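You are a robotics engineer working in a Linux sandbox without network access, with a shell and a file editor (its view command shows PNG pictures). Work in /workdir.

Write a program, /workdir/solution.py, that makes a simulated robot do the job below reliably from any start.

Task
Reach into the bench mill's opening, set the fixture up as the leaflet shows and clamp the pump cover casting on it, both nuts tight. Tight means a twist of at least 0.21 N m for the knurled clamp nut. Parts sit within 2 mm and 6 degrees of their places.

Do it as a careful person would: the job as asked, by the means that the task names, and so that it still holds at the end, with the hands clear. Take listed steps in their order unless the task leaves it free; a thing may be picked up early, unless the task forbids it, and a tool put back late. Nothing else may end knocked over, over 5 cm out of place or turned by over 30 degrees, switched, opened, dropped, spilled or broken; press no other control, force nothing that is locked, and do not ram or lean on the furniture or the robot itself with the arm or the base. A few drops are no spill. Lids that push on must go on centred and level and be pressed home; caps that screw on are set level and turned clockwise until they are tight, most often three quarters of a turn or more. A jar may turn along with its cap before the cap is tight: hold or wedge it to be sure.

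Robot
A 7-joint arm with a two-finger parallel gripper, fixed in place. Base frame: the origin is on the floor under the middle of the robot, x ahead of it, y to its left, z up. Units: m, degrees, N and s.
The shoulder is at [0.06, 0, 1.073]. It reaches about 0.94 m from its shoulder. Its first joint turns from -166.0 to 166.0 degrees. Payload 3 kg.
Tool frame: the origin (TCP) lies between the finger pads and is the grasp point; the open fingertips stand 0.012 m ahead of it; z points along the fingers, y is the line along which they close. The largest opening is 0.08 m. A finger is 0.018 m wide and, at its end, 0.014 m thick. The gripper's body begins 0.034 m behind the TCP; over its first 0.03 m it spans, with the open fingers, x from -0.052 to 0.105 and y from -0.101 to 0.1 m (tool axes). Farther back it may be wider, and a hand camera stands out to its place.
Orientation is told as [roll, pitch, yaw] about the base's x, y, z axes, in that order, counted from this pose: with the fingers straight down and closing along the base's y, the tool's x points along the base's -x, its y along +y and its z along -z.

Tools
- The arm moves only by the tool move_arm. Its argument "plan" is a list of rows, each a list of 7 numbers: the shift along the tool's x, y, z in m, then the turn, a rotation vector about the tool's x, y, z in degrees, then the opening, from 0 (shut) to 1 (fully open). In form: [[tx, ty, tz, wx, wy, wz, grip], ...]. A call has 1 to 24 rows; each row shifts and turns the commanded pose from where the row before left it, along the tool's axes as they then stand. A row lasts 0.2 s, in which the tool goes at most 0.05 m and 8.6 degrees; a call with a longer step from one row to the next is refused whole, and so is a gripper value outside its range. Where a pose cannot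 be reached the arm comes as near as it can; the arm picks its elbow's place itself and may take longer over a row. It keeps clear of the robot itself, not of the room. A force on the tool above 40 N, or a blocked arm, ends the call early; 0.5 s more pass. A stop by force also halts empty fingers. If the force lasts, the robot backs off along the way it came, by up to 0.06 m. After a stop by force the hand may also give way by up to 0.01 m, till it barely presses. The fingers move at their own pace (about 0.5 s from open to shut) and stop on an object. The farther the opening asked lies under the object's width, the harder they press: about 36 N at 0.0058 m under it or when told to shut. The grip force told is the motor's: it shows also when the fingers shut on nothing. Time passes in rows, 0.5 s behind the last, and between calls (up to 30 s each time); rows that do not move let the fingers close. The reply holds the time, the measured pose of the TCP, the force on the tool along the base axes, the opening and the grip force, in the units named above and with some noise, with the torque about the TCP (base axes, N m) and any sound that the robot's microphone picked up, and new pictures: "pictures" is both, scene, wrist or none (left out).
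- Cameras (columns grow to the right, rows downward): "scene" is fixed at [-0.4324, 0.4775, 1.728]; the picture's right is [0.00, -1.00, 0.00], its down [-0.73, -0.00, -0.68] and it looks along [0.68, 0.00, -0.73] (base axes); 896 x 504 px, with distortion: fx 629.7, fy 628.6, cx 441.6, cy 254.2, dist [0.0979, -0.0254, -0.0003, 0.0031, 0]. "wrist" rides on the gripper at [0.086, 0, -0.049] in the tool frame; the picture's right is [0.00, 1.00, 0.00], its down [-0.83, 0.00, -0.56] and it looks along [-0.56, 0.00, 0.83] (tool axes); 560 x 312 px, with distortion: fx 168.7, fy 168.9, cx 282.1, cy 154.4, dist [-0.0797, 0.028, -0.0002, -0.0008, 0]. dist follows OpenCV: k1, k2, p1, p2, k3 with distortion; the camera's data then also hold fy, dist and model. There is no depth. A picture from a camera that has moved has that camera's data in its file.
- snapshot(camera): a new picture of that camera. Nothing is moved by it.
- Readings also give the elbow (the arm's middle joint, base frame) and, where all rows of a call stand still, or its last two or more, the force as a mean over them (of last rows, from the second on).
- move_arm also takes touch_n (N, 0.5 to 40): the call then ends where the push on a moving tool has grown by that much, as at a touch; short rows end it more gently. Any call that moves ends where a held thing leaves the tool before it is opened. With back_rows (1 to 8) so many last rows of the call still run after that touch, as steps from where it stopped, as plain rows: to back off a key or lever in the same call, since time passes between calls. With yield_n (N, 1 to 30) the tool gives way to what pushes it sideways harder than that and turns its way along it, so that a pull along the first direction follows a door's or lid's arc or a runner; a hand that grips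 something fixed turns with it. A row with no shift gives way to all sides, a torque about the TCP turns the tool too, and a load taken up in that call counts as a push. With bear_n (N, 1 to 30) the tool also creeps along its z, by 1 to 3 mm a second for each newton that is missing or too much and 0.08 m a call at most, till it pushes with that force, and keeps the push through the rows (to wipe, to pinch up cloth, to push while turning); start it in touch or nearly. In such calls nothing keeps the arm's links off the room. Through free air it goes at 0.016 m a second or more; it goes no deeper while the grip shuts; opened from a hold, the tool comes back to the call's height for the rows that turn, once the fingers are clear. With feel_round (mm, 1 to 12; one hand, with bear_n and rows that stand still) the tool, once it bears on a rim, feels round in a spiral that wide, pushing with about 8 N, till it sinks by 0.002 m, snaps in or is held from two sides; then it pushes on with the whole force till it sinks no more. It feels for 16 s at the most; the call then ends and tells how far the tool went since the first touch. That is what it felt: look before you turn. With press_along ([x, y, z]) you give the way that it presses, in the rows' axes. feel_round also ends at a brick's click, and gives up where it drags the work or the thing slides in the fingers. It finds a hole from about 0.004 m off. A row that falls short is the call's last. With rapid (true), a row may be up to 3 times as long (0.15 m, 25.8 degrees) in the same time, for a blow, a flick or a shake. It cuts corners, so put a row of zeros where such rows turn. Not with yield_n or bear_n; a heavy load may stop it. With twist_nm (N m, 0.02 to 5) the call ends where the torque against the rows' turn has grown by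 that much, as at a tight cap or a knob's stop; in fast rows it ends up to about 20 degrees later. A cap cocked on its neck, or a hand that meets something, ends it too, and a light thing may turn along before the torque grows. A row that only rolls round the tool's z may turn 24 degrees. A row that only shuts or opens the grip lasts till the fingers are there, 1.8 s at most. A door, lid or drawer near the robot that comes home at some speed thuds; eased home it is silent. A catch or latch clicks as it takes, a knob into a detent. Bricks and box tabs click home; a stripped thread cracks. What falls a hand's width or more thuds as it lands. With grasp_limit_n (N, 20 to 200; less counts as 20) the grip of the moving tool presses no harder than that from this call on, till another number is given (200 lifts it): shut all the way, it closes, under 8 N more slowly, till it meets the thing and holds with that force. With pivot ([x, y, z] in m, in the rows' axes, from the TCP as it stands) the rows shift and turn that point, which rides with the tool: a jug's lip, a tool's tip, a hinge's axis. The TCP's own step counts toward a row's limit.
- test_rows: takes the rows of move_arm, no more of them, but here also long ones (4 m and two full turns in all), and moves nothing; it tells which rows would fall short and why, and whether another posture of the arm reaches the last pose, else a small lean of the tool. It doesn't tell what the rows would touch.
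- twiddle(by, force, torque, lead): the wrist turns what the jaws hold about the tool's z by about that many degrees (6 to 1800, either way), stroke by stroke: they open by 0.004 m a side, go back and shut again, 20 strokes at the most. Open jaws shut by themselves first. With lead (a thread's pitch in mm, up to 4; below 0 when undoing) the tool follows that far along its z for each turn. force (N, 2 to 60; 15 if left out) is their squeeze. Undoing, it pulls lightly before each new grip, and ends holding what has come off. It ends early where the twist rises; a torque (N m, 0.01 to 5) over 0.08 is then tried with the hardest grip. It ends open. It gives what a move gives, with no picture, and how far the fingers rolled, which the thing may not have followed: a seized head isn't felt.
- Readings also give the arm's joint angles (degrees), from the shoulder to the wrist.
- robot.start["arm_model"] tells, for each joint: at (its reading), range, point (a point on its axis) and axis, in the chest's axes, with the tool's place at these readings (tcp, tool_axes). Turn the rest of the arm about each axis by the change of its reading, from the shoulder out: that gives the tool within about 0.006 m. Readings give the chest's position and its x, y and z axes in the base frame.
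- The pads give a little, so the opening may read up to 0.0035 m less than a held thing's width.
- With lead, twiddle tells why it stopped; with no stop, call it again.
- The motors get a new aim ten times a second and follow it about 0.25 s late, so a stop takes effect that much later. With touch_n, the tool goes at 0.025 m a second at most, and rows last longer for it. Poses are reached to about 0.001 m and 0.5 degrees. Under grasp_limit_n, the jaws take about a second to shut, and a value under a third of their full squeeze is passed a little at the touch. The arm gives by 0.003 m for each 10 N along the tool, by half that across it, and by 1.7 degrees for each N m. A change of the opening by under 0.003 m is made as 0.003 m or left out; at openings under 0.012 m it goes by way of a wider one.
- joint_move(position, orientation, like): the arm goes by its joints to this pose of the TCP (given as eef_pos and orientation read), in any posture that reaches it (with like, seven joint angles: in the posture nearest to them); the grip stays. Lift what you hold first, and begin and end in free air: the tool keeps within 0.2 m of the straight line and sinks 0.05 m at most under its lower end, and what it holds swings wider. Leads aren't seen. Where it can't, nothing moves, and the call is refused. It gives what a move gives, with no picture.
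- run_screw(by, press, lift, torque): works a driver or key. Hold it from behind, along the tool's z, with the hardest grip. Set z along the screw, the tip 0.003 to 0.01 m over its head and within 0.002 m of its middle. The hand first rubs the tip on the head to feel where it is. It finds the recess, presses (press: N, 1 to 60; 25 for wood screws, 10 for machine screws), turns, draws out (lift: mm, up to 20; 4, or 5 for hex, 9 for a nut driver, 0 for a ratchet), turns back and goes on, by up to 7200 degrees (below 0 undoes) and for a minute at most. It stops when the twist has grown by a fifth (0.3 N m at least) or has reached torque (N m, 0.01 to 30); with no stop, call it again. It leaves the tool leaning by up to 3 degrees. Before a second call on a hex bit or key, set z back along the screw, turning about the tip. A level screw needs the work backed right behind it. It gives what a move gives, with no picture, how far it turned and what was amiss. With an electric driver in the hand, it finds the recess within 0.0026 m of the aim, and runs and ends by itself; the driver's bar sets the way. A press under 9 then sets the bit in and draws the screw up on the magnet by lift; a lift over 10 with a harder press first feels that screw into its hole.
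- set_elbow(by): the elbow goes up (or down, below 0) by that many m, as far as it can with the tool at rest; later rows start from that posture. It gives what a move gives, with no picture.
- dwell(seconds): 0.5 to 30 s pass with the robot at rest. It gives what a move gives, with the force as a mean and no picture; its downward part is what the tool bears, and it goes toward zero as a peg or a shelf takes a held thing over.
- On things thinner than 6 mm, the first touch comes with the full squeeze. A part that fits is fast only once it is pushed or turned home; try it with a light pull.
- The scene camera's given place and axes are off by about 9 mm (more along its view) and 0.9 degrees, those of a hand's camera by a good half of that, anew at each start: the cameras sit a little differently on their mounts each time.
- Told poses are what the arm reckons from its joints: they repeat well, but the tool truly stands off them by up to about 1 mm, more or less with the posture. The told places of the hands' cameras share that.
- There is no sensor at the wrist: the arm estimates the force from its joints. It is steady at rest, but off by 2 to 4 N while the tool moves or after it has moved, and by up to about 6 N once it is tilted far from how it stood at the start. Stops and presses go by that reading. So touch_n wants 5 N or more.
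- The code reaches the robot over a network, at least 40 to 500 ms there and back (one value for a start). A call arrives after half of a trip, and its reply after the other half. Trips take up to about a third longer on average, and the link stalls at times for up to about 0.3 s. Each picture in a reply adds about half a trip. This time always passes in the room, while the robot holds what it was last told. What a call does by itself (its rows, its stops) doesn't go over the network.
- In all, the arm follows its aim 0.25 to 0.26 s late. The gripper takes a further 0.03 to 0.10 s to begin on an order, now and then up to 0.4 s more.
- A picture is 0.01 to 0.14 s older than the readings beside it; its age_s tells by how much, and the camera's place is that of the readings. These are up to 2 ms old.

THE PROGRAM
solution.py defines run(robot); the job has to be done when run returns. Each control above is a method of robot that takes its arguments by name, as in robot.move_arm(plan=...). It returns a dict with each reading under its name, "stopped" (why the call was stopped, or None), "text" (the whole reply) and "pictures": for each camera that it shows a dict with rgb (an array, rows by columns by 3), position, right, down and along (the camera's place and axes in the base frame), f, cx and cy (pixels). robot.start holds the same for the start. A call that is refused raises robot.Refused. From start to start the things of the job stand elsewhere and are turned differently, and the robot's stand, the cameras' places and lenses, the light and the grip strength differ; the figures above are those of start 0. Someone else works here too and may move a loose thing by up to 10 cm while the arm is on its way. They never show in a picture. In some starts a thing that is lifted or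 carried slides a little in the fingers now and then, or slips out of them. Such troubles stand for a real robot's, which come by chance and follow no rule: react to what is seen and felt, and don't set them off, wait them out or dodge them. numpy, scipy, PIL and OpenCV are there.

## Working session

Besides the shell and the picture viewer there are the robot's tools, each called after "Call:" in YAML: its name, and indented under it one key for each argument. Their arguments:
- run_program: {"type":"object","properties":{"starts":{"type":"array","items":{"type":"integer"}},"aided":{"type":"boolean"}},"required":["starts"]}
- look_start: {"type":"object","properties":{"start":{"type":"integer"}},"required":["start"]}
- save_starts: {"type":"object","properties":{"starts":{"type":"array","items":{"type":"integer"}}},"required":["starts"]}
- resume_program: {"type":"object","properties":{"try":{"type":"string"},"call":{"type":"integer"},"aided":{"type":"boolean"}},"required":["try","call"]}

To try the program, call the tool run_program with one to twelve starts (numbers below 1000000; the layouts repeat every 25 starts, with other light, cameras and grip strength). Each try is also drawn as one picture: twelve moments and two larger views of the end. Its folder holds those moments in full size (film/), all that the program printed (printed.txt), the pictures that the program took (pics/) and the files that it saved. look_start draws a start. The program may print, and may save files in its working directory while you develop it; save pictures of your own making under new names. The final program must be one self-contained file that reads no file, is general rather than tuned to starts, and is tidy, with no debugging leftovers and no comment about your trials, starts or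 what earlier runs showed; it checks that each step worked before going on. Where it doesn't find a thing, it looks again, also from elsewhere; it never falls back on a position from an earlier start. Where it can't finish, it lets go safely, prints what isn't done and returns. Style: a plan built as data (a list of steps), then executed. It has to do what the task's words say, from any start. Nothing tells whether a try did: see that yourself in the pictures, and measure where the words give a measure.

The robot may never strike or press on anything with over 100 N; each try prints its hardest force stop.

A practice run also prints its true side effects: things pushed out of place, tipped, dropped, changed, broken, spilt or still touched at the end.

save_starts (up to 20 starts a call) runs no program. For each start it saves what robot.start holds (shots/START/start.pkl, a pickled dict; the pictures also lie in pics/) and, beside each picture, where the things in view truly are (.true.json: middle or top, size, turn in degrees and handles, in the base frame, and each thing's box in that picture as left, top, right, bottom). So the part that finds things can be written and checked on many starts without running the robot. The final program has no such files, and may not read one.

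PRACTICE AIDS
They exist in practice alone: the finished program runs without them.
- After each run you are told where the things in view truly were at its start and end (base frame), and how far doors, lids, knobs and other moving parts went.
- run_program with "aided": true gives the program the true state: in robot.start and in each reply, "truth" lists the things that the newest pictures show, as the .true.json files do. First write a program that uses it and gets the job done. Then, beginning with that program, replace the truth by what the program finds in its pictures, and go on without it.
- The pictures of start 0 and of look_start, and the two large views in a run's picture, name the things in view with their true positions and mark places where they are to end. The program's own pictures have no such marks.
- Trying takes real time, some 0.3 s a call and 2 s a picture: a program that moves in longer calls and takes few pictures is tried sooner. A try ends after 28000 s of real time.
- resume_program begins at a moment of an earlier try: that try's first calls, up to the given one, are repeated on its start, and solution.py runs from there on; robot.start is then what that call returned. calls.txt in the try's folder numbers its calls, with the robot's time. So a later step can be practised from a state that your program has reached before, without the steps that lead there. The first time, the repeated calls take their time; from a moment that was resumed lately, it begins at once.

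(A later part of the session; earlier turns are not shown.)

View /workdir/v/a.png

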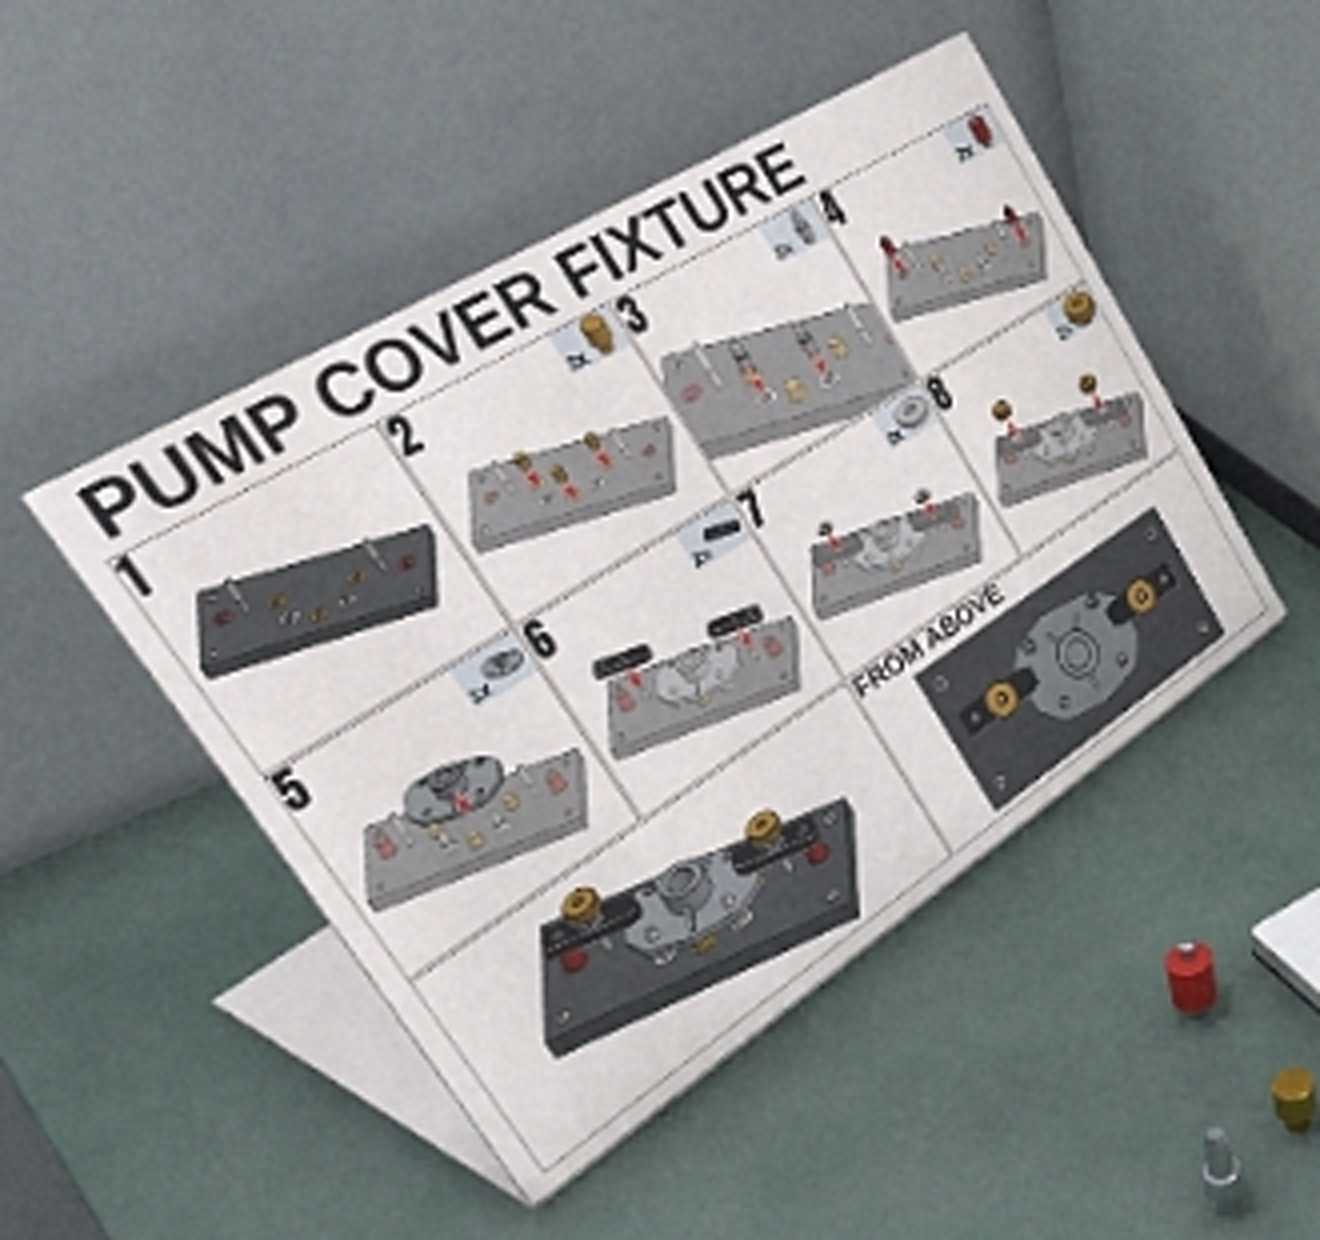

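View /workdir/v/b.png

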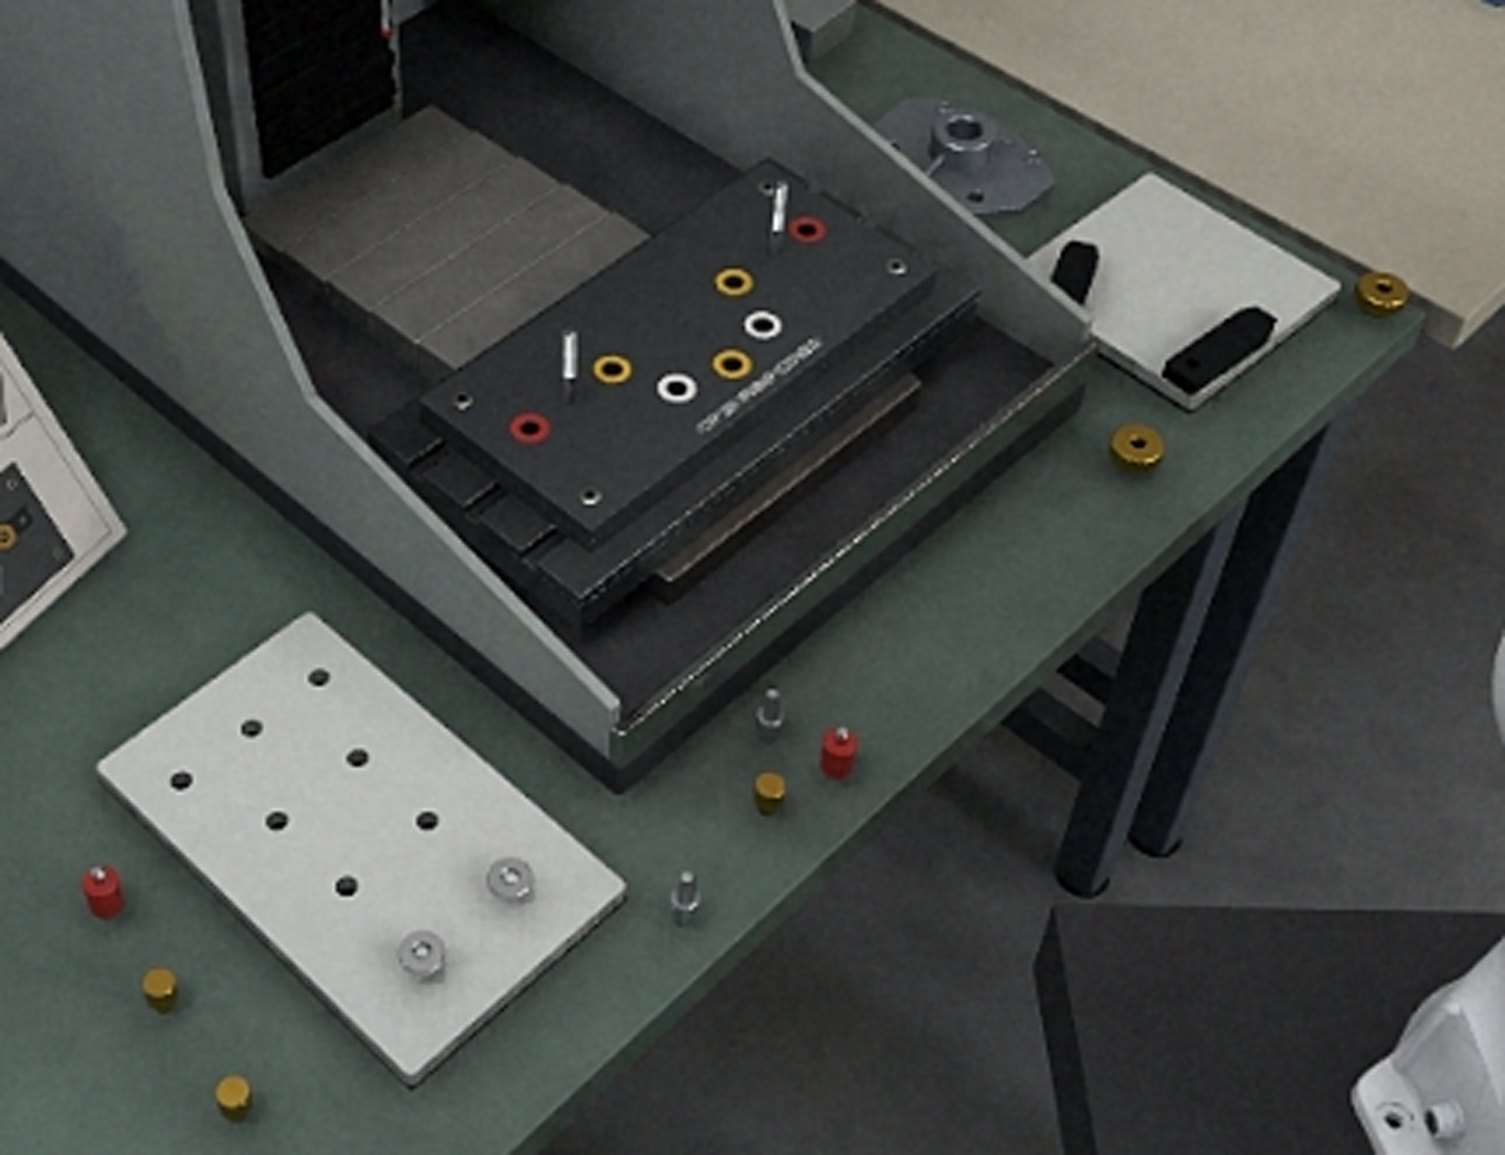

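```bash
cd /workdir; cat > /tmp/l.py <<'E'
import json,pickle,collections
for s in range(0,40):
    d=pickle.load(open(f'shots/{s}/start.pkl','rb'))
    T={}
    for c in ['scene','wrist']:
        for t in json.load(open(f'shots/{s}/pics/000_{c}.true.json'))['things']:
            T.setdefault((t['name'],tuple(t['centre'])),[t,''])[1]+=c[0]
    n=sum(1 for k in T if k[0]!='parts board')
    w=[T[k][0] for k in T if 'washer' in k[0]]
    odd=[f"{T[k][0]['name'].split()[-1]}@{T[k][0]['centre']}t{T[k][0]['tilt']}" for k in sorted(T) if T[k][0]['tilt']>0 and (s<25)]
    print(s,n,w[0]['centre'][:2],w[0]['yaw'],set(k[0] for k in T)-{'brass rest pad','heel post','knurled clamp nut','locating pin','pump cover casting','strap clamp','thick washer','parts board'} or '',' '.join(odd).replace(', ',','))
E
python /tmp/l.py; python - <<'E'
import pickle,cv2,numpy as np
for g,ss in enumerate([range(2,14),range(14,26)]):
    ims=[]
    for s in ss:
        d=pickle.load(open(f'/workdir/shots/{s}/start.pkl','rb'))
        im=cv2.resize(d['pictures']['scene']['rgb'][:,:,::-1],(640,360),interpolation=cv2.INTER_AREA)
        cv2.putText(im,str(s),(5,25),0,0.9,(0,255,255),2)
        ims.append(im)
    cv2.imwrite(f'/workdir/v/all{g}.png',np.vstack([np.hstack(ims[i*3:i*3+3]) for i in range(4)]))
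E
```

```text
0 14 [0.122, 0.532] 45.0  
1 14 [0.109, 0.441] 45.0  nut@[0.675,-0.064,0.742]t49 clamp@[0.581,-0.073,0.742]t42
2 14 [0.016, 0.568] 45.0  post@[-0.042,0.632,0.739]t90 clamp@[0.474,0.007,0.742]t42
3 13 [0.176, 0.397] 41.0  pad@[0.256,0.32,0.747]t4 pin@[0.393,0.521,0.737]t90
4 14 [0.363, -0.01] 0.0  
5 14 [0.513, 0.39] 0.0  pad@[0.513,0.441,0.746]t5
6 14 [0.177, 0.49] 46.0  pad@[0.214,0.602,0.747]t4
7 14 [0.563, 0.34] 0.0  pad@[0.711,0.209,0.738]t90
8 13 [0.052, 0.603] 45.0  nut@[0.446,0.098,0.739]t180 clamp@[0.669,0.126,0.744]t11
9 14 [0.087, 0.638] 45.0  nut@[0.544,0.104,0.743]t61 clamp@[0.687,0.169,0.748]t17
10 14 [0.228, 0.568] 45.0  
11 14 [0.189, 0.539] 45.0  post@[0.163,0.499,0.755]t6
12 14 [0.122, 0.532] 45.0  pad@[0.27,0.69,0.747]t4
13 14 [0.513, 0.24] 0.0  nut@[0.446,-0.401,0.742]t24
14 14 [0.66, -0.081] -46.0  nut@[0.105,-0.646,0.739]t180 clamp@[0.159,-0.696,0.744]t11
15 14 [0.087, 0.568] 45.0  post@[0.272,0.73,0.739]t90 clamp@[0.469,0.148,0.749]t18
16 14 [0.052, 0.532] 45.0  pad@[0.108,0.66,0.747]t4 pad@[0.276,0.614,0.747]t4 nut@[0.63,0.006,0.739]t180
17 14 [0.087, 0.639] 45.0  
18 14 [0.087, 0.568] 45.0  nut@[0.604,0.021,0.744]t60 clamp@[0.599,0.22,0.747]t23
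19 14 [0.089, 0.631] 42.0  post@[0.058,0.718,0.739]t90 nut@[0.713,0.133,0.739]t180
20 14 [0.087, 0.497] 45.0  pin@[0.004,0.471,0.737]t90
21 13 [0.264, 0.462] 45.0  post@[0.484,0.594,0.739]t90
22 14 [0.513, 0.34] 0.0  post@[0.506,0.424,0.739]t90 clamp@[0.498,-0.244,0.751]t4
23 14 [0.104, 0.591] 45.0  pin@[0.317,0.627,0.737]t90 clamp@[0.699,0.127,0.747]t36
24 14 [0.463, 0.39] 0.0  post@[0.583,0.278,0.755]t5
25 14 [0.122, 0.532] 45.0  
26 14 [0.109, 0.441] 45.0  
27 14 [0.016, 0.568] 45.0  
28 14 [0.176, 0.397] 41.0  
29 14 [0.363, -0.01] 0.0  
30 13 [0.513, 0.39] 0.0  
31 14 [0.177, 0.49] 46.0  
32 14 [0.563, 0.34] 0.0  
33 13 [0.052, 0.603] 45.0  
34 14 [0.087, 0.638] 45.0  
35 14 [0.228, 0.568] 45.0  
36 14 [0.189, 0.539] 45.0  
37 14 [0.122, 0.532] 45.0  
38 13 [0.513, 0.24] 0.0  
39 14 [0.66, -0.081] -46.0  
```

View /workdir/v/all0.png

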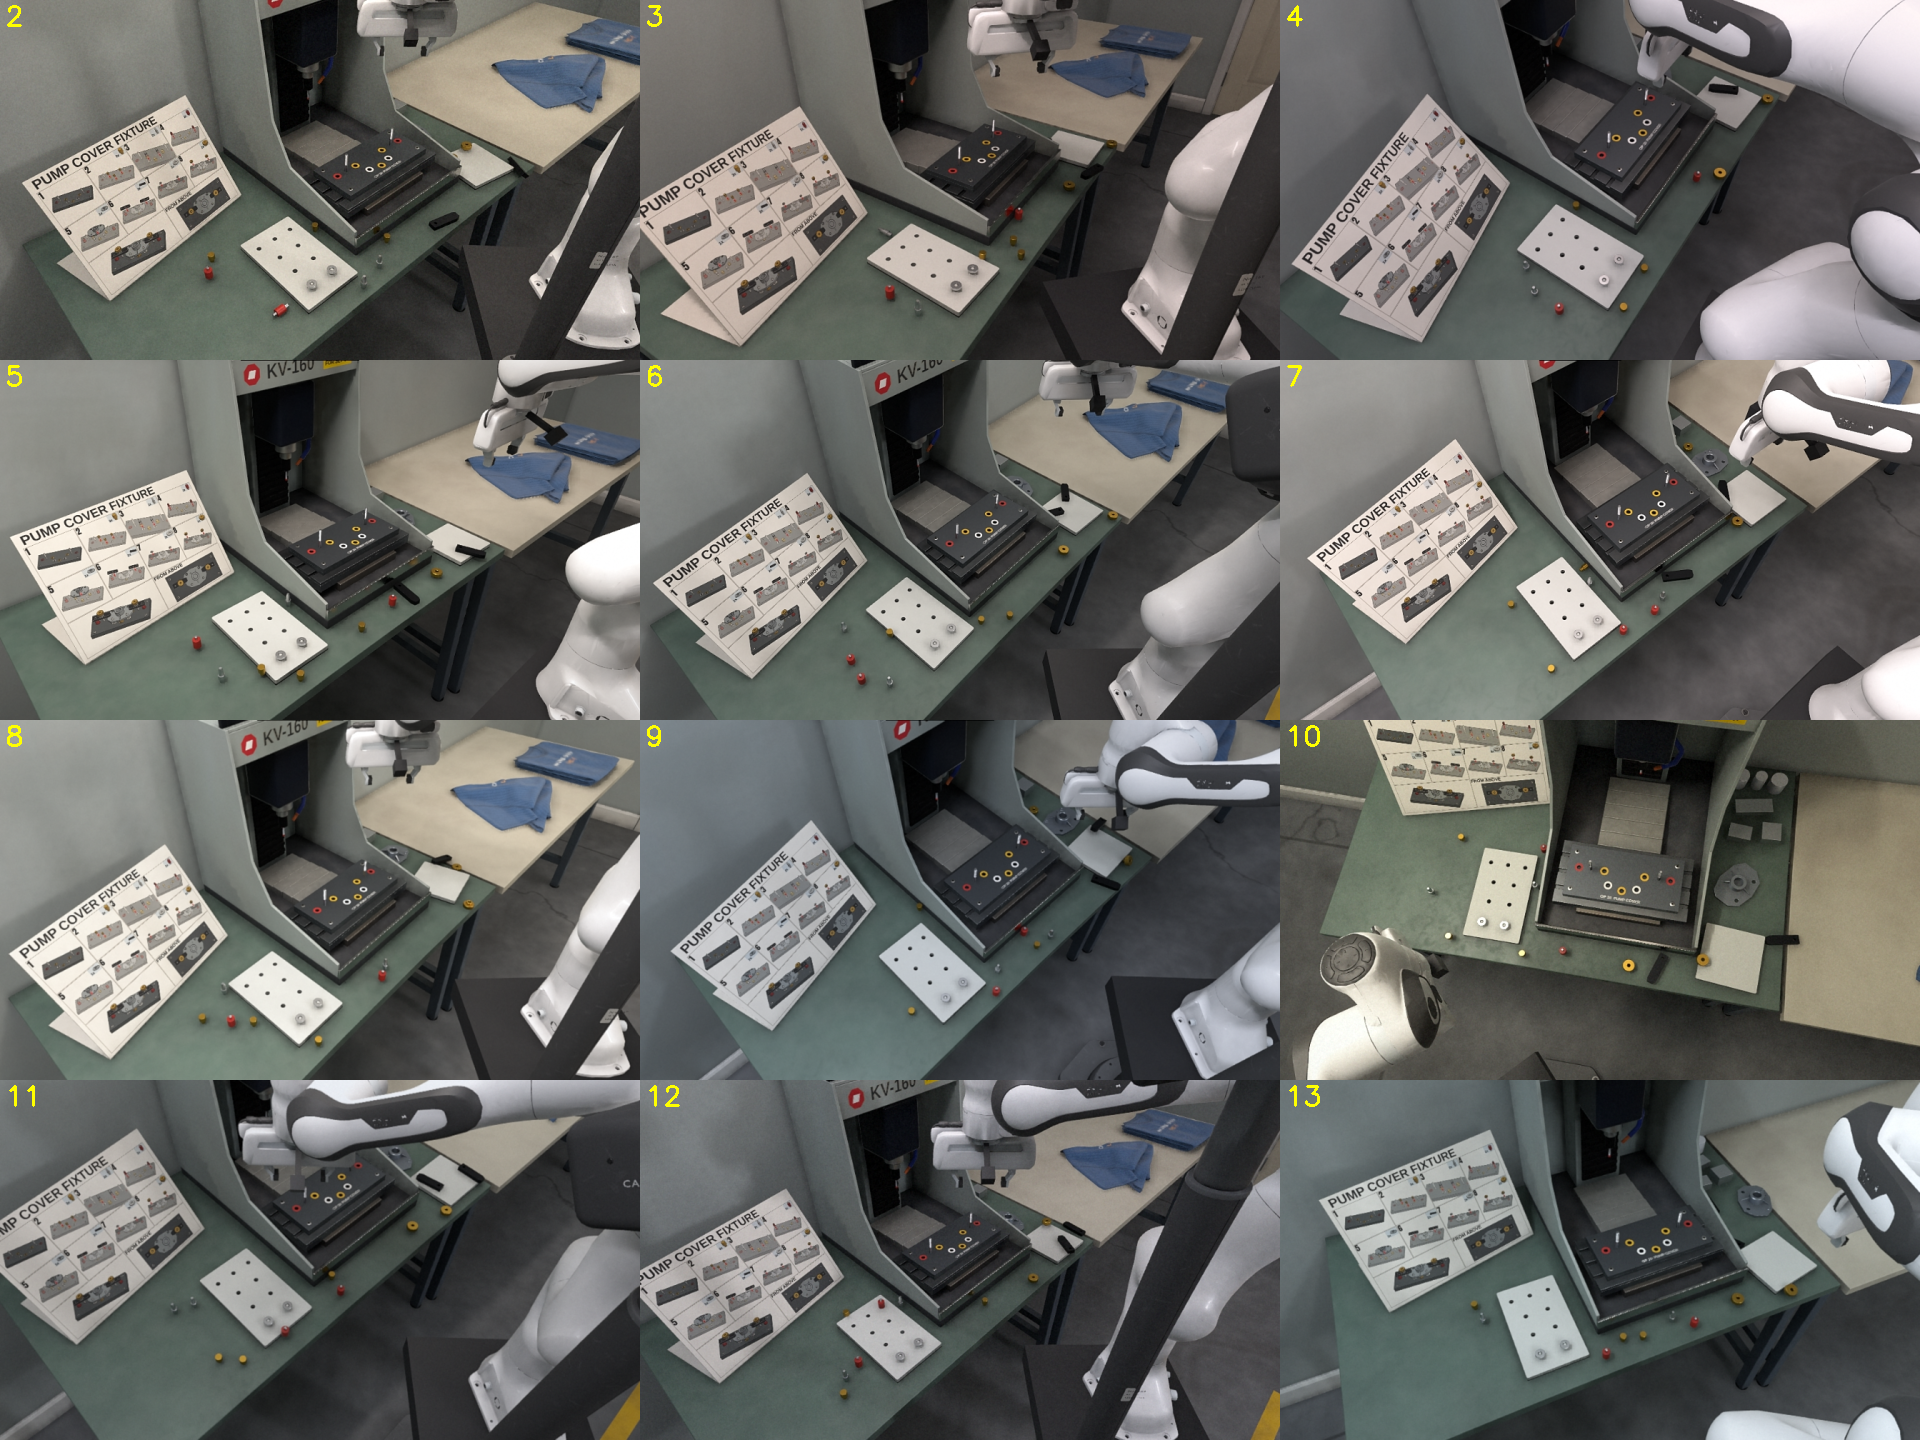

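View /workdir/v/all1.png

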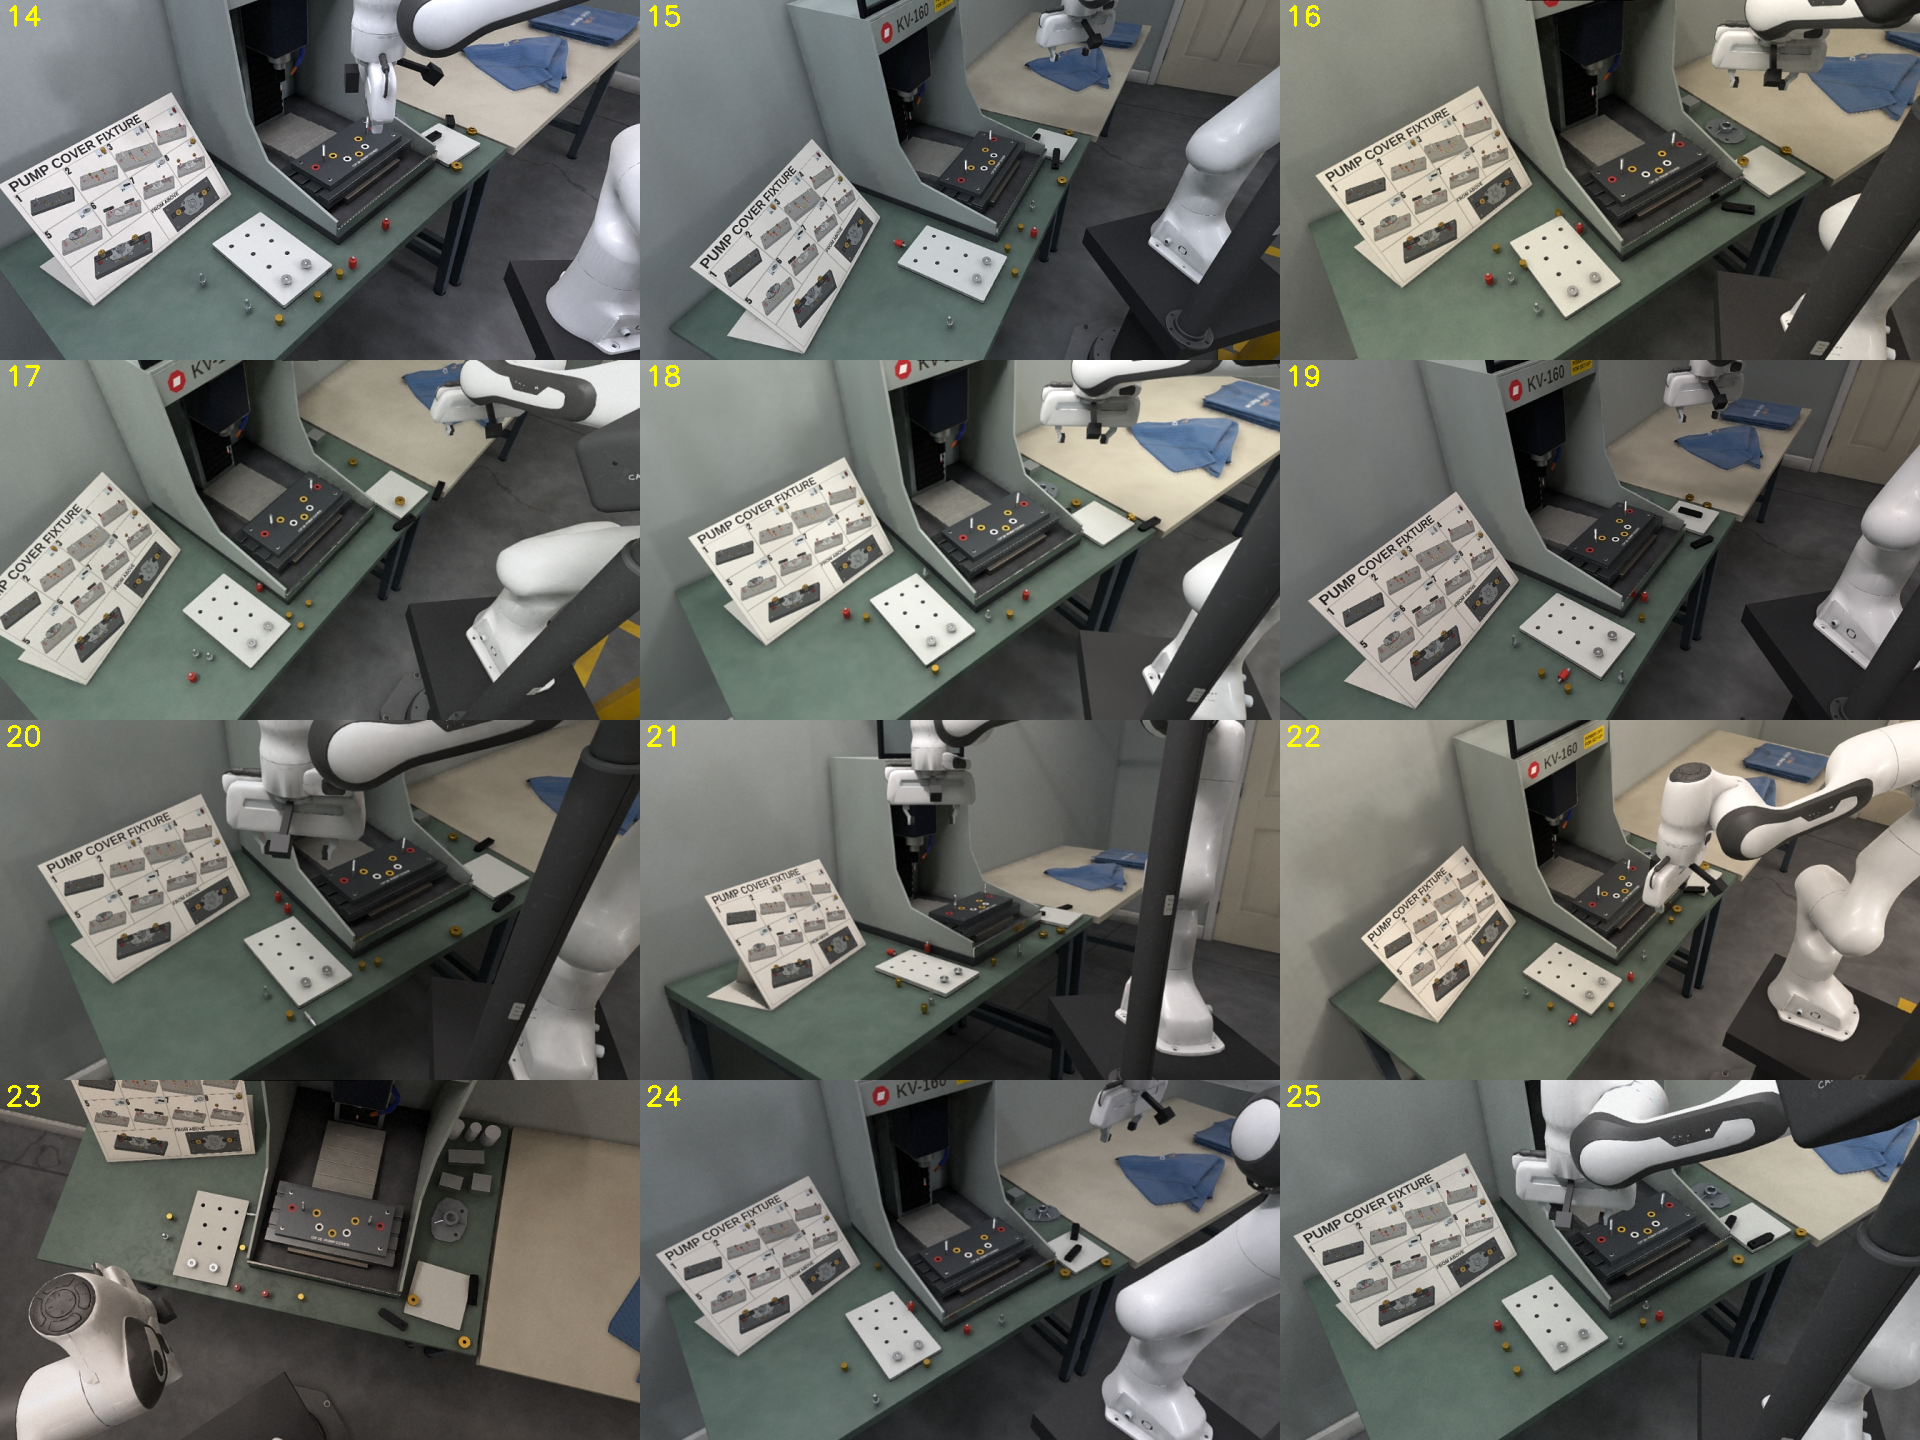

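```bash
mkdir -p /workdir/dev && cd /workdir/dev && cat > base.py <<'E'
import numpy as np, cv2, json, pickle, os, time
from scipy.spatial.transform import Rotation as Rot
R0=np.diag([-1.,1.,-1.])
def rot(axis,deg):
    a=np.asarray(axis,float); return Rot.from_rotvec(a/np.linalg.norm(a)*np.radians(deg)).as_matrix()
def Rz(d): return rot([0,0,1],d)
def Ry(d): return rot([0,1,0],d)
def Rx(d): return rot([1,0,0],d)
def pose_of(r):
    return np.array(r['eef_pos'],float), Rot.from_euler('xyz',r['orientation'],degrees=True).as_matrix()@R0
def Kd(c):
    return np.array([[c['f'],0,c['cx']],[0,c['fy'],c['cy']],[0,0,1.]]),np.array(c['dist'],float)
def camRt(c):
    R=np.array([c['right'],c['down'],c['along']],float).T
    u,_,vt=np.linalg.svd(R); return u@vt,np.array(c['position'],float)
def ray(c,px,Rt=None):
    K,d=Kd(c); R,t=Rt or camRt(c)
    n=cv2.undistortPointsIter(np.array(px,float).reshape(-1,1,2),K,d,None,None,(3,50,1e-9)).reshape(-1,2)
    v=np.c_[n,np.ones(len(n))]@R.T
    return t,v/np.linalg.norm(v,axis=1,keepdims=True)
def hit(c,px,z,Rt=None):
    t,v=ray(c,px,Rt); return t+v*((z-t[2])/v[:,2])[:,None]
def proj(c,P,Rt=None):
    K,d=Kd(c); R,t=Rt or camRt(c)
    q=(np.asarray(P,float).reshape(-1,3)-t)@R
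    return cv2.projectPoints(q,np.zeros(3),np.zeros(3),K,d)[0].reshape(-1,2)
def tri(rays):
    A=np.zeros((3,3));b=np.zeros(3)
    for t,v in rays:
        M=np.eye(3)-np.outer(v,v);A+=M;b+=M@t
    p=np.linalg.solve(A,b)
    return p,[np.linalg.norm(np.cross(p-t,v)) for t,v in rays]
class Arm:
    def __init__(s,robot):
        s.r=robot; s.last=robot.start; s.g=1.0; s.log=[]
    def pose(s): return pose_of(s.last)
    def call(s,name,**k):
        r=getattr(s.r,name)(**k)
        if 'eef_pos' in r: s.last=r
        return r
    def goto(s,p,R,g=None,step=0.04,turn=8.0,**k):
        if g is not None: s.g=g
        p0,Ra=s.pose(); p=np.asarray(p,float)
        w=Rot.from_matrix(Ra.T@R).as_rotvec()
        n=int(max(1,np.ceil(np.linalg.norm(p-p0)/step),np.ceil(np.degrees(np.linalg.norm(w))/turn)))
        rows=[];Rc=Ra
        for i in range(n):
            rows.append([*map(float,Rc.T@(p-p0)/n),*map(float,np.degrees(w)/n),s.g]); Rc=Rc@Rot.from_rotvec(w/n).as_matrix()
        for i in range(0,n,24):
            r=s.call('move_arm',plan=rows[i:i+24],**k)
            if r['stopped']: print('STOP',r['stopped']); break
        return r
    def snap(s,cam='wrist',tag=''):
        r=s.r.snapshot(camera=cam)
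        s.log.append(dict(tag=tag,cam=cam,pic=r['pictures'][cam],pose=s.pose(),q=s.last['joint angles'],truth=r.get('truth'),gap=s.last['finger_gap']))
        return r
    def save(s): pickle.dump(s.log,open('log.pkl','wb'))
E
python - <<'E'
from base import *
import pickle
# rough plate position from scene pictures of starts 0,10,21 in the washer frame
def st(s):
    d=pickle.load(open(f'../shots/{s}/start.pkl','rb'))
    w=[t for t in json.load(open(f'../shots/{s}/pics/000_scene.true.json'))['things'] if 'washer' in t['name']]
    o=np.mean([t['centre'] for t in w],0);o[2]=0
    return d['pictures']['scene'],o,Rz(w[0]['yaw'])
rs=[]
for s,px in [(0,(499,224)),(10,((1621-1280)*1.4,(890-720)*1.4)),(13,((1656-1280)*1.4,(1248-1080)*1.4))]:
    c,o,R=st(s);t,v=ray(c,[px]);rs.append((R.T@(t-o),R.T@v[0]))
print(tri(rs))
E
```

```text
(array([ 0.14551239, -0.35124365,  0.81865494]), [np.float64(0.0035197232107011906), np.float64(0.012213311850558765), np.float64(0.01561619412600043)])
```

```bash
cd /workdir && cat > solution.py <<'E'
import sys,os
sys.path.insert(0,'/workdir/dev')
from base import *
def run(robot):
    print(os.getcwd(), [m for m in dir(robot) if not m.startswith('_')])
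    a=Arm(robot)
    print([t['name'] for t in robot.start.get('truth',[])])
    def view(p,yaw,tilt=0,tag=''):
        R=Rz(yaw)@Ry(tilt)@R0
        r=a.goto(p,R); 
        pp,RR=a.pose()
        print(tag,np.round((pp-p)*1000,1),np.round(np.degrees(Rot.from_matrix(R.T@RR).as_rotvec()),2),r['force'],r['joint angles'],r['time'])
        a.snap(tag=tag)
    view([0.52,-0.04,1.1],0,-25,'mill')
    view([0.52,-0.25,1.1],25,-25,'mill')
    view([0.52,0.2,1.1],-25,-25,'mill')
    view([0.60,-0.04,1.0],0,0,'plate')
    view([0.68,-0.04,0.92],0,0,'plate')
    view([0.70,-0.04,0.88],0,0,'plate')
    view([0.68,-0.02,0.92],45,0,'plate')
    view([0.66,-0.02,0.95],80,0,'plate')
    view([0.68,-0.06,0.92],-45,0,'plate')
    view([0.66,-0.06,0.95],-80,0,'plate')
    view([0.66,-0.04,0.92],0,20,'plate')
    view([0.62,-0.04,0.90],0,-20,'plate')
    view([0.54,-0.04,0.90],0,0,'x')
    view([0.535,0.026,0.80],0,0,'clamp')
    view([0.535,0.026,0.77],59,15,'clamp')
    view([0.50,0.13,0.82],0,0,'post')
    view([0.495,0.149,0.79],0,0,'post')
    view([0.45,0.13,0.80],0,-15,'post')
    view([0.563,0.31,0.85],0,0,'washer')
    view([0.563,0.28,0.785],0,0,'washer')
    view([0.538,0.439,0.80],0,0,'pad')
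    view([0.62,0.42,0.95],0,-20,'leaflet')
    view([0.70,0.45,0.92],10,-20,'leaflet')
    view([0.55,0.2,1.0],0,0,'x')
    view([0.55,-0.227,1.0],0,0,'x')
    view([0.553,-0.227,0.78],0,0,'nut')
    view([0.55,-0.3,0.95],0,0,'x')
    view([0.74,-0.37,0.92],0,0,'casting')
    view([0.76,-0.37,0.82],0,10,'casting')
    view([0.70,-0.37,0.80],0,0,'casting')
    view([0.6,-0.37,1.0],0,0,'x')
    print(a.last['text'])
    a.save()
E
```

```text
(no output)
```

Call:
run_program:
  starts: [7]
  aided: true

```text
start 7: the program ran to its end; ended at 76 s after 62 calls; force stops 1, the hardest at 52 N; side effects: none; picture: runs/004_start7/film.png
truly, at the start (base frame, m): brass rest pad middle [0.738, 0.422, 0.742], turned -116.0 degrees; brass rest pad middle [0.538, 0.439, 0.742], turned -165.0 degrees; brass rest pad middle [0.711, 0.209, 0.738], turned 3.0 degrees; locating pin middle [0.511, 0.106, 0.75], turned 70.0 degrees; heel post middle [0.495, 0.149, 0.75], turned 145.0 degrees; strap clamp middle [0.649, -0.274, 0.751], turned 140.0 degrees; thick washer middle [0.563, 0.34, 0.755], turned 0.0 degrees; locating pin middle [0.661, 0.226, 0.75], turned 44.0 degrees; heel post middle [0.504, 0.246, 0.75], turned -174.0 degrees; strap clamp middle [0.535, 0.026, 0.736], turned 59.0 degrees; thick washer middle [0.563, 0.28, 0.755], turned 0.0 degrees; pump cover casting middle [0.767, -0.34, 0.745], turned -91.0 degrees; knurled clamp nut middle [0.553, -0.227, 0.739], turned 2.0 degrees; knurled clamp nut middle [0.852, -0.332, 0.739], turned -171.0 degrees
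truly, at the end (base frame, m): brass rest pad middle [0.738, 0.422, 0.742], turned -116.0 degrees; brass rest pad middle [0.538, 0.439, 0.742], turned -165.0 degrees; brass rest pad middle [0.711, 0.209, 0.738], turned 3.0 degrees; locating pin middle [0.511, 0.106, 0.75], turned 70.0 degrees; heel post middle [0.495, 0.149, 0.75], turned 145.0 degrees; strap clamp middle [0.649, -0.274, 0.751], turned 140.0 degrees; thick washer middle [0.563, 0.34, 0.755], turned 0.0 degrees; locating pin middle [0.661, 0.226, 0.75], turned 44.0 degrees; heel post middle [0.504, 0.246, 0.75], turned -174.0 degrees; strap clamp middle [0.535, 0.026, 0.736], turned 59.0 degrees; thick washer middle [0.563, 0.28, 0.755], turned 0.0 degrees; pump cover casting middle [0.767, -0.34, 0.745], turned -91.0 degrees; knurled clamp nut middle [0.553, -0.227, 0.739], turned 2.0 degrees; knurled clamp nut middle [0.852, -0.332, 0.739], turned -171.0 degrees; parts board middle [0.593, -0.325, 0.737], turned -90.0 degrees; aluminium billet middle [0.928, -0.3, 0.742], turned -95.0 degrees
 [-1.8, 0.4, 0.8] [-16.0, 20.6, 16.4, 140.7, -17.4, 20.4, 15.7] 35.4
STOP stopped in row 7: the force on the tool passed its limit at 52 N (the readings are from after the stop); the commanded pose is now the measured one
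clamp [-6.7 -7.6 15.2] [-1.73 -4.06 22.87] [-4.5, 0.7, 2.4] [-17.0, 24.2, 18.4, 135.8, -31.9, 31.6, -6.9] 38.1
post [-1.4  0.4 -0.1] [-0.2  0.3 -0.2] [-0.8, -0.3, 0.0] [-8.8, 15.9, 22.6, 144.7, -15.9, 21.5, 27.6] 40.4
post [ 0.7 -0.9  1.3] [ 0.2 -0.1 -0.4] [0.2, -0.3, 0.7] [-3.1, 21.0, 18.1, 143.1, -21.8, 18.0, 34.4] 41.9
post [ 0.5  0.6 -0.2] [-0.3   0.2   0.39] [-0.1, 1.1, -0.4] [43.1, 19.0, -34.0, 153.3, -62.9, -8.7, 75.9] 44.0
washer [-1.   1.2 -0.3] [ 0.3 -0.  -0.4] [-2.0, 0.8, -0.4] [11.4, 27.7, 20.5, 118.1, -16.2, 37.0, 42.3] 46.8
washer [-0.4 -0.3 -1. ] [-0.3  0.1  0.1] [-0.4, 0.7, 0.6] [11.0, 34.0, 16.8, 120.0, -19.1, 28.5, 42.1] 48.4
pad [ 0.   0.3 -0.8] [ 0.5 -0.2  0.2] [-0.3, -1.7, 0.9] [25.7, 41.6, 18.1, 102.7, -19.9, 39.1, 55.3] 50.8
leaflet [ 0.7 -1.1  0. ] [-0.1  0.2  0. ] [-0.7, -0.5, 1.2] [28.0, 27.8, 11.2, 103.1, -29.1, 36.9, 58.8] 53.1
leaflet [-0.6  0.2  0.3] [-0.1 -0.2 -0. ] [0.5, 0.5, 1.7] [26.0, 43.9, 13.1, 82.2, -27.6, 39.0, 43.3] 55.0
x [0.8 0.  0.1] [-0.3 -0.4 -0.2] [0.0, 0.0, 0.6] [4.1, 1.7, 18.1, 127.9, -0.5, 50.1, 22.4] 57.9
x [-1.1  0.2  0.4] [-0.1  0.6  0.1] [0.8, -0.5, -0.7] [-17.8, 3.5, -7.1, 125.2, 0.3, 52.0, -25.0] 61.4
nut [-0.4 -1.4  0.5] [0.2 0.  0.2] [-1.1, -0.5, 1.8] [-22.4, 29.5, -2.1, 127.2, 2.2, 23.3, -26.1] 63.9
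x [-0.1  0.4  0.4] [ 0.1 -0.1 -0.3] [-1.1, 0.2, 0.8] [-26.8, 12.9, -4.7, 120.8, 1.4, 46.2, -32.7] 66.4
casting [ 0.2 -0.7 -0.9] [-0.1  0.3  0.2] [0.9, 0.6, -1.4] [-26.6, 52.8, -3.4, 59.9, 2.8, 67.7, -29.5] 69.0
casting [-7.1  0.3 31.2] [ 0.16 -3.2   0.3 ] [-1.7, -0.5, 1.9] [-26.2, 75.2, -3.7, 28.1, 0.3, 82.7, -27.1] 71.0
casting [0.1 0.8 0.6] [-0.1 -0.3 -0.4] [0.1, 0.0, 2.7] [-28.4, 53.9, -2.2, 76.3, 2.7, 49.6, -31.8] 73.1
x [ 0.5 -1.  -0.8] [-0.   0.1  0.1] [-0.5, -0.3, -1.4] [-30.8, 22.3, -4.2, 98.8, 1.9, 59.0, -35.5] 75.6
time: 75.6
eef_pos: [0.6005, -0.371, 0.9992]
orientation: [0.0, 0.1, -0.1]
force: [-0.5, -0.3, -1.4]
moment: [0.06, 0.07, -0.07]
finger_gap: 0.08
gripper_force: 0.1
joint angles: [-30.8, 22.3, -4.2, 98.8, 1.9, 59.0, -35.5]
elbow: [0.225, -0.1061, 1.3341]
joints allow a turn about the tool's z of: [160.0, -180.0]
chest position: [0.0002, -0.0003, 1.073]
chest axes: [[1.0, 0.0, -0.0001], [0.0, 1.0, 0.0001], [0.0001, -0.0001, 1.0]]
stops so far: 1, the hardest at 52 N
```

```bash
cd /workdir; ls runs/004_start7 runs/004_start7/film; head -16 runs/004_start7/printed.txt; head -5 runs/004_start7/calls.txt | cut -c1-200; cd dev; cat > sheet.py <<'E'
import pickle,sys,cv2,numpy as np
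def sheet(ims,fn,cols=3,scale=1,labels=None):
    o=[]
    for i,im in enumerate(ims):
        im=np.ascontiguousarray(im[:,:,::-1])
        if scale!=1: im=cv2.resize(im,None,fx=scale,fy=scale,interpolation=cv2.INTER_CUBIC if scale>1 else cv2.INTER_AREA)
        cv2.putText(im,str(labels[i] if labels else i),(3,16),0,0.55,(0,255,255),1,cv2.LINE_AA); o.append(im)
    while len(o)%cols: o.append(np.zeros_like(o[0]))
    cv2.imwrite(fn,np.vstack([np.hstack(o[i:i+cols]) for i in range(0,len(o),cols)]))
E
python -c "
from sheet import *
L=pickle.load(open('../runs/004_start7/log.pkl','rb'))
sheet([l['pic']['rgb'] for l in L[:12]],'../v/a.png')
sheet([l['pic']['rgb'] for l in L[13:]],'../v/b.png',labels=list(range(13,40)))
print(set(t['name'] for l in L for t in l['truth']))
"
```

```text
runs/004_start7:
calls.txt
film
film.png
log.pkl
pics
printed.txt
solution.py

runs/004_start7/film:
00_0s.png
01_8s.png
02_14s.png
03_26s.png
04_32s.png
05_38s.png
06_44s.png
07_51s.png
08_58s.png
09_69s.png
10_76s.png
11_76s.png
/workdir/runs/004_start7 ['Refused', 'start']
['brass rest pad', 'brass rest pad', 'brass rest pad', 'locating pin', 'heel post', 'strap clamp', 'thick washer', 'locating pin', 'heel post', 'strap clamp', 'thick washer', 'pump cover casting', 'knurled clamp nut', 'knurled clamp nut']
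mill [-0.1  0.6  0. ] [ 0.02  0.2  -0.18] [-0.9, -0.3, -0.3] [-7.0, -27.3, 1.8, 150.3, 5.7, 32.4, -9.6] 1.5
mill [ 0.  -0.4  0.2] [-0.03 -0.5  -0.27] [0.7, 1.2, 0.3] [0.7, -13.8, -33.0, 132.2, 19.1, 47.0, -69.3] 4.0
mill [ 3.   0.1 -0.9] [0.47 0.5  0.36] [-0.3, 1.2, 1.1] [-17.7, -21.5, 43.4, 136.9, -6.4, 43.7, 55.2] 7.7
plate [0.8 0.1 0.2] [-0.2  0.  -0.3] [-0.6, 1.5, 1.7] [-22.2, 4.0, 18.1, 124.9, -1.3, 51.3, -3.7] 10.4
plate [ 0.5 -0.2  1.2] [ 0.3 -0.2  0.3] [-2.3, 1.0, 1.9] [-18.6, 23.5, 15.9, 110.7, -9.1, 46.7, 2.6] 12.3
plate [ 0.1 -0.5 -0.2] [ 0.   0.  -0.2] [-1.4, -1.2, 0.5] [-18.9, 30.8, 16.6, 106.3, -12.0, 44.5, 3.9] 14.2
plate [-0.3  0.2  0. ] [-0.  -0.1 -0.1] [0.5, 0.1, 0.7] [-26.0, 24.9, 25.8, 110.9, -14.3, 47.2, -37.6] 16.7
plate [-0.3 -0.1 -0.7] [ 0.   0.2 -0.1] [-0.2, -0.4, 1.1] [-32.6, 20.0, 32.4, 114.6, -14.3, 49.3, -72.4] 19.0
plate [0.4 0.5 0.6] [-0.3  0.1  0.4] [-0.5, 0.9, -0.2] [-16.6, 23.4, 11.8, 110.4, -6.0, 46.6, 43.8] 23.5
plate [-0.4  0.2  0.3] [ 0.   0.  -0.1] [-0.3, -0.2, 1.1] [-12.0, 17.4, 6.7, 114.3, -2.7, 48.4, 76.0] 25.8
plate [ 0.1 -1.5  0.8] [ 0.1 -0.1  0. ] [0.3, 0.9, 1.2] [-18.9, 31.5, 18.2, 95.7, -10.4, 74.5, 2.9] 29.3
plate [0.1 1.5 0.2] [0.   0.1  0.28] [0.4, 0.0, 0.8] [-23.5, 13.8, 17.7, 138.0, -11.2, 9.1, 4.1] 31.6
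x [ 0.1 -0.8 -0.7] [ 0.1 -0.1 -0.3] [0.9, 0.6, 0.7] [-26.4, 5.8, 21.2, 140.9, -3.9, 33.6, -2.3] 33.5
clamp [-0.4  0.2  0.5] [ 0.3  0.1 -0.2] [-1.8, 0.4, 0.8] [-16.0, 20.6, 16.4, 140.7, -17.4, 20.4, 15.7] 35.4
1 1.5 s move_arm
2 1.8 s snapshot
3 4.0 s move_arm
4 4.3 s snapshot
5 7.7 s move_arm
{'leaflet', 'pump cover casting', 'knurled clamp nut', 'locating pin', 'thick washer', 'brass rest pad', 'strap clamp', 'heel post', 'parts board', 'aluminium billet'}
```

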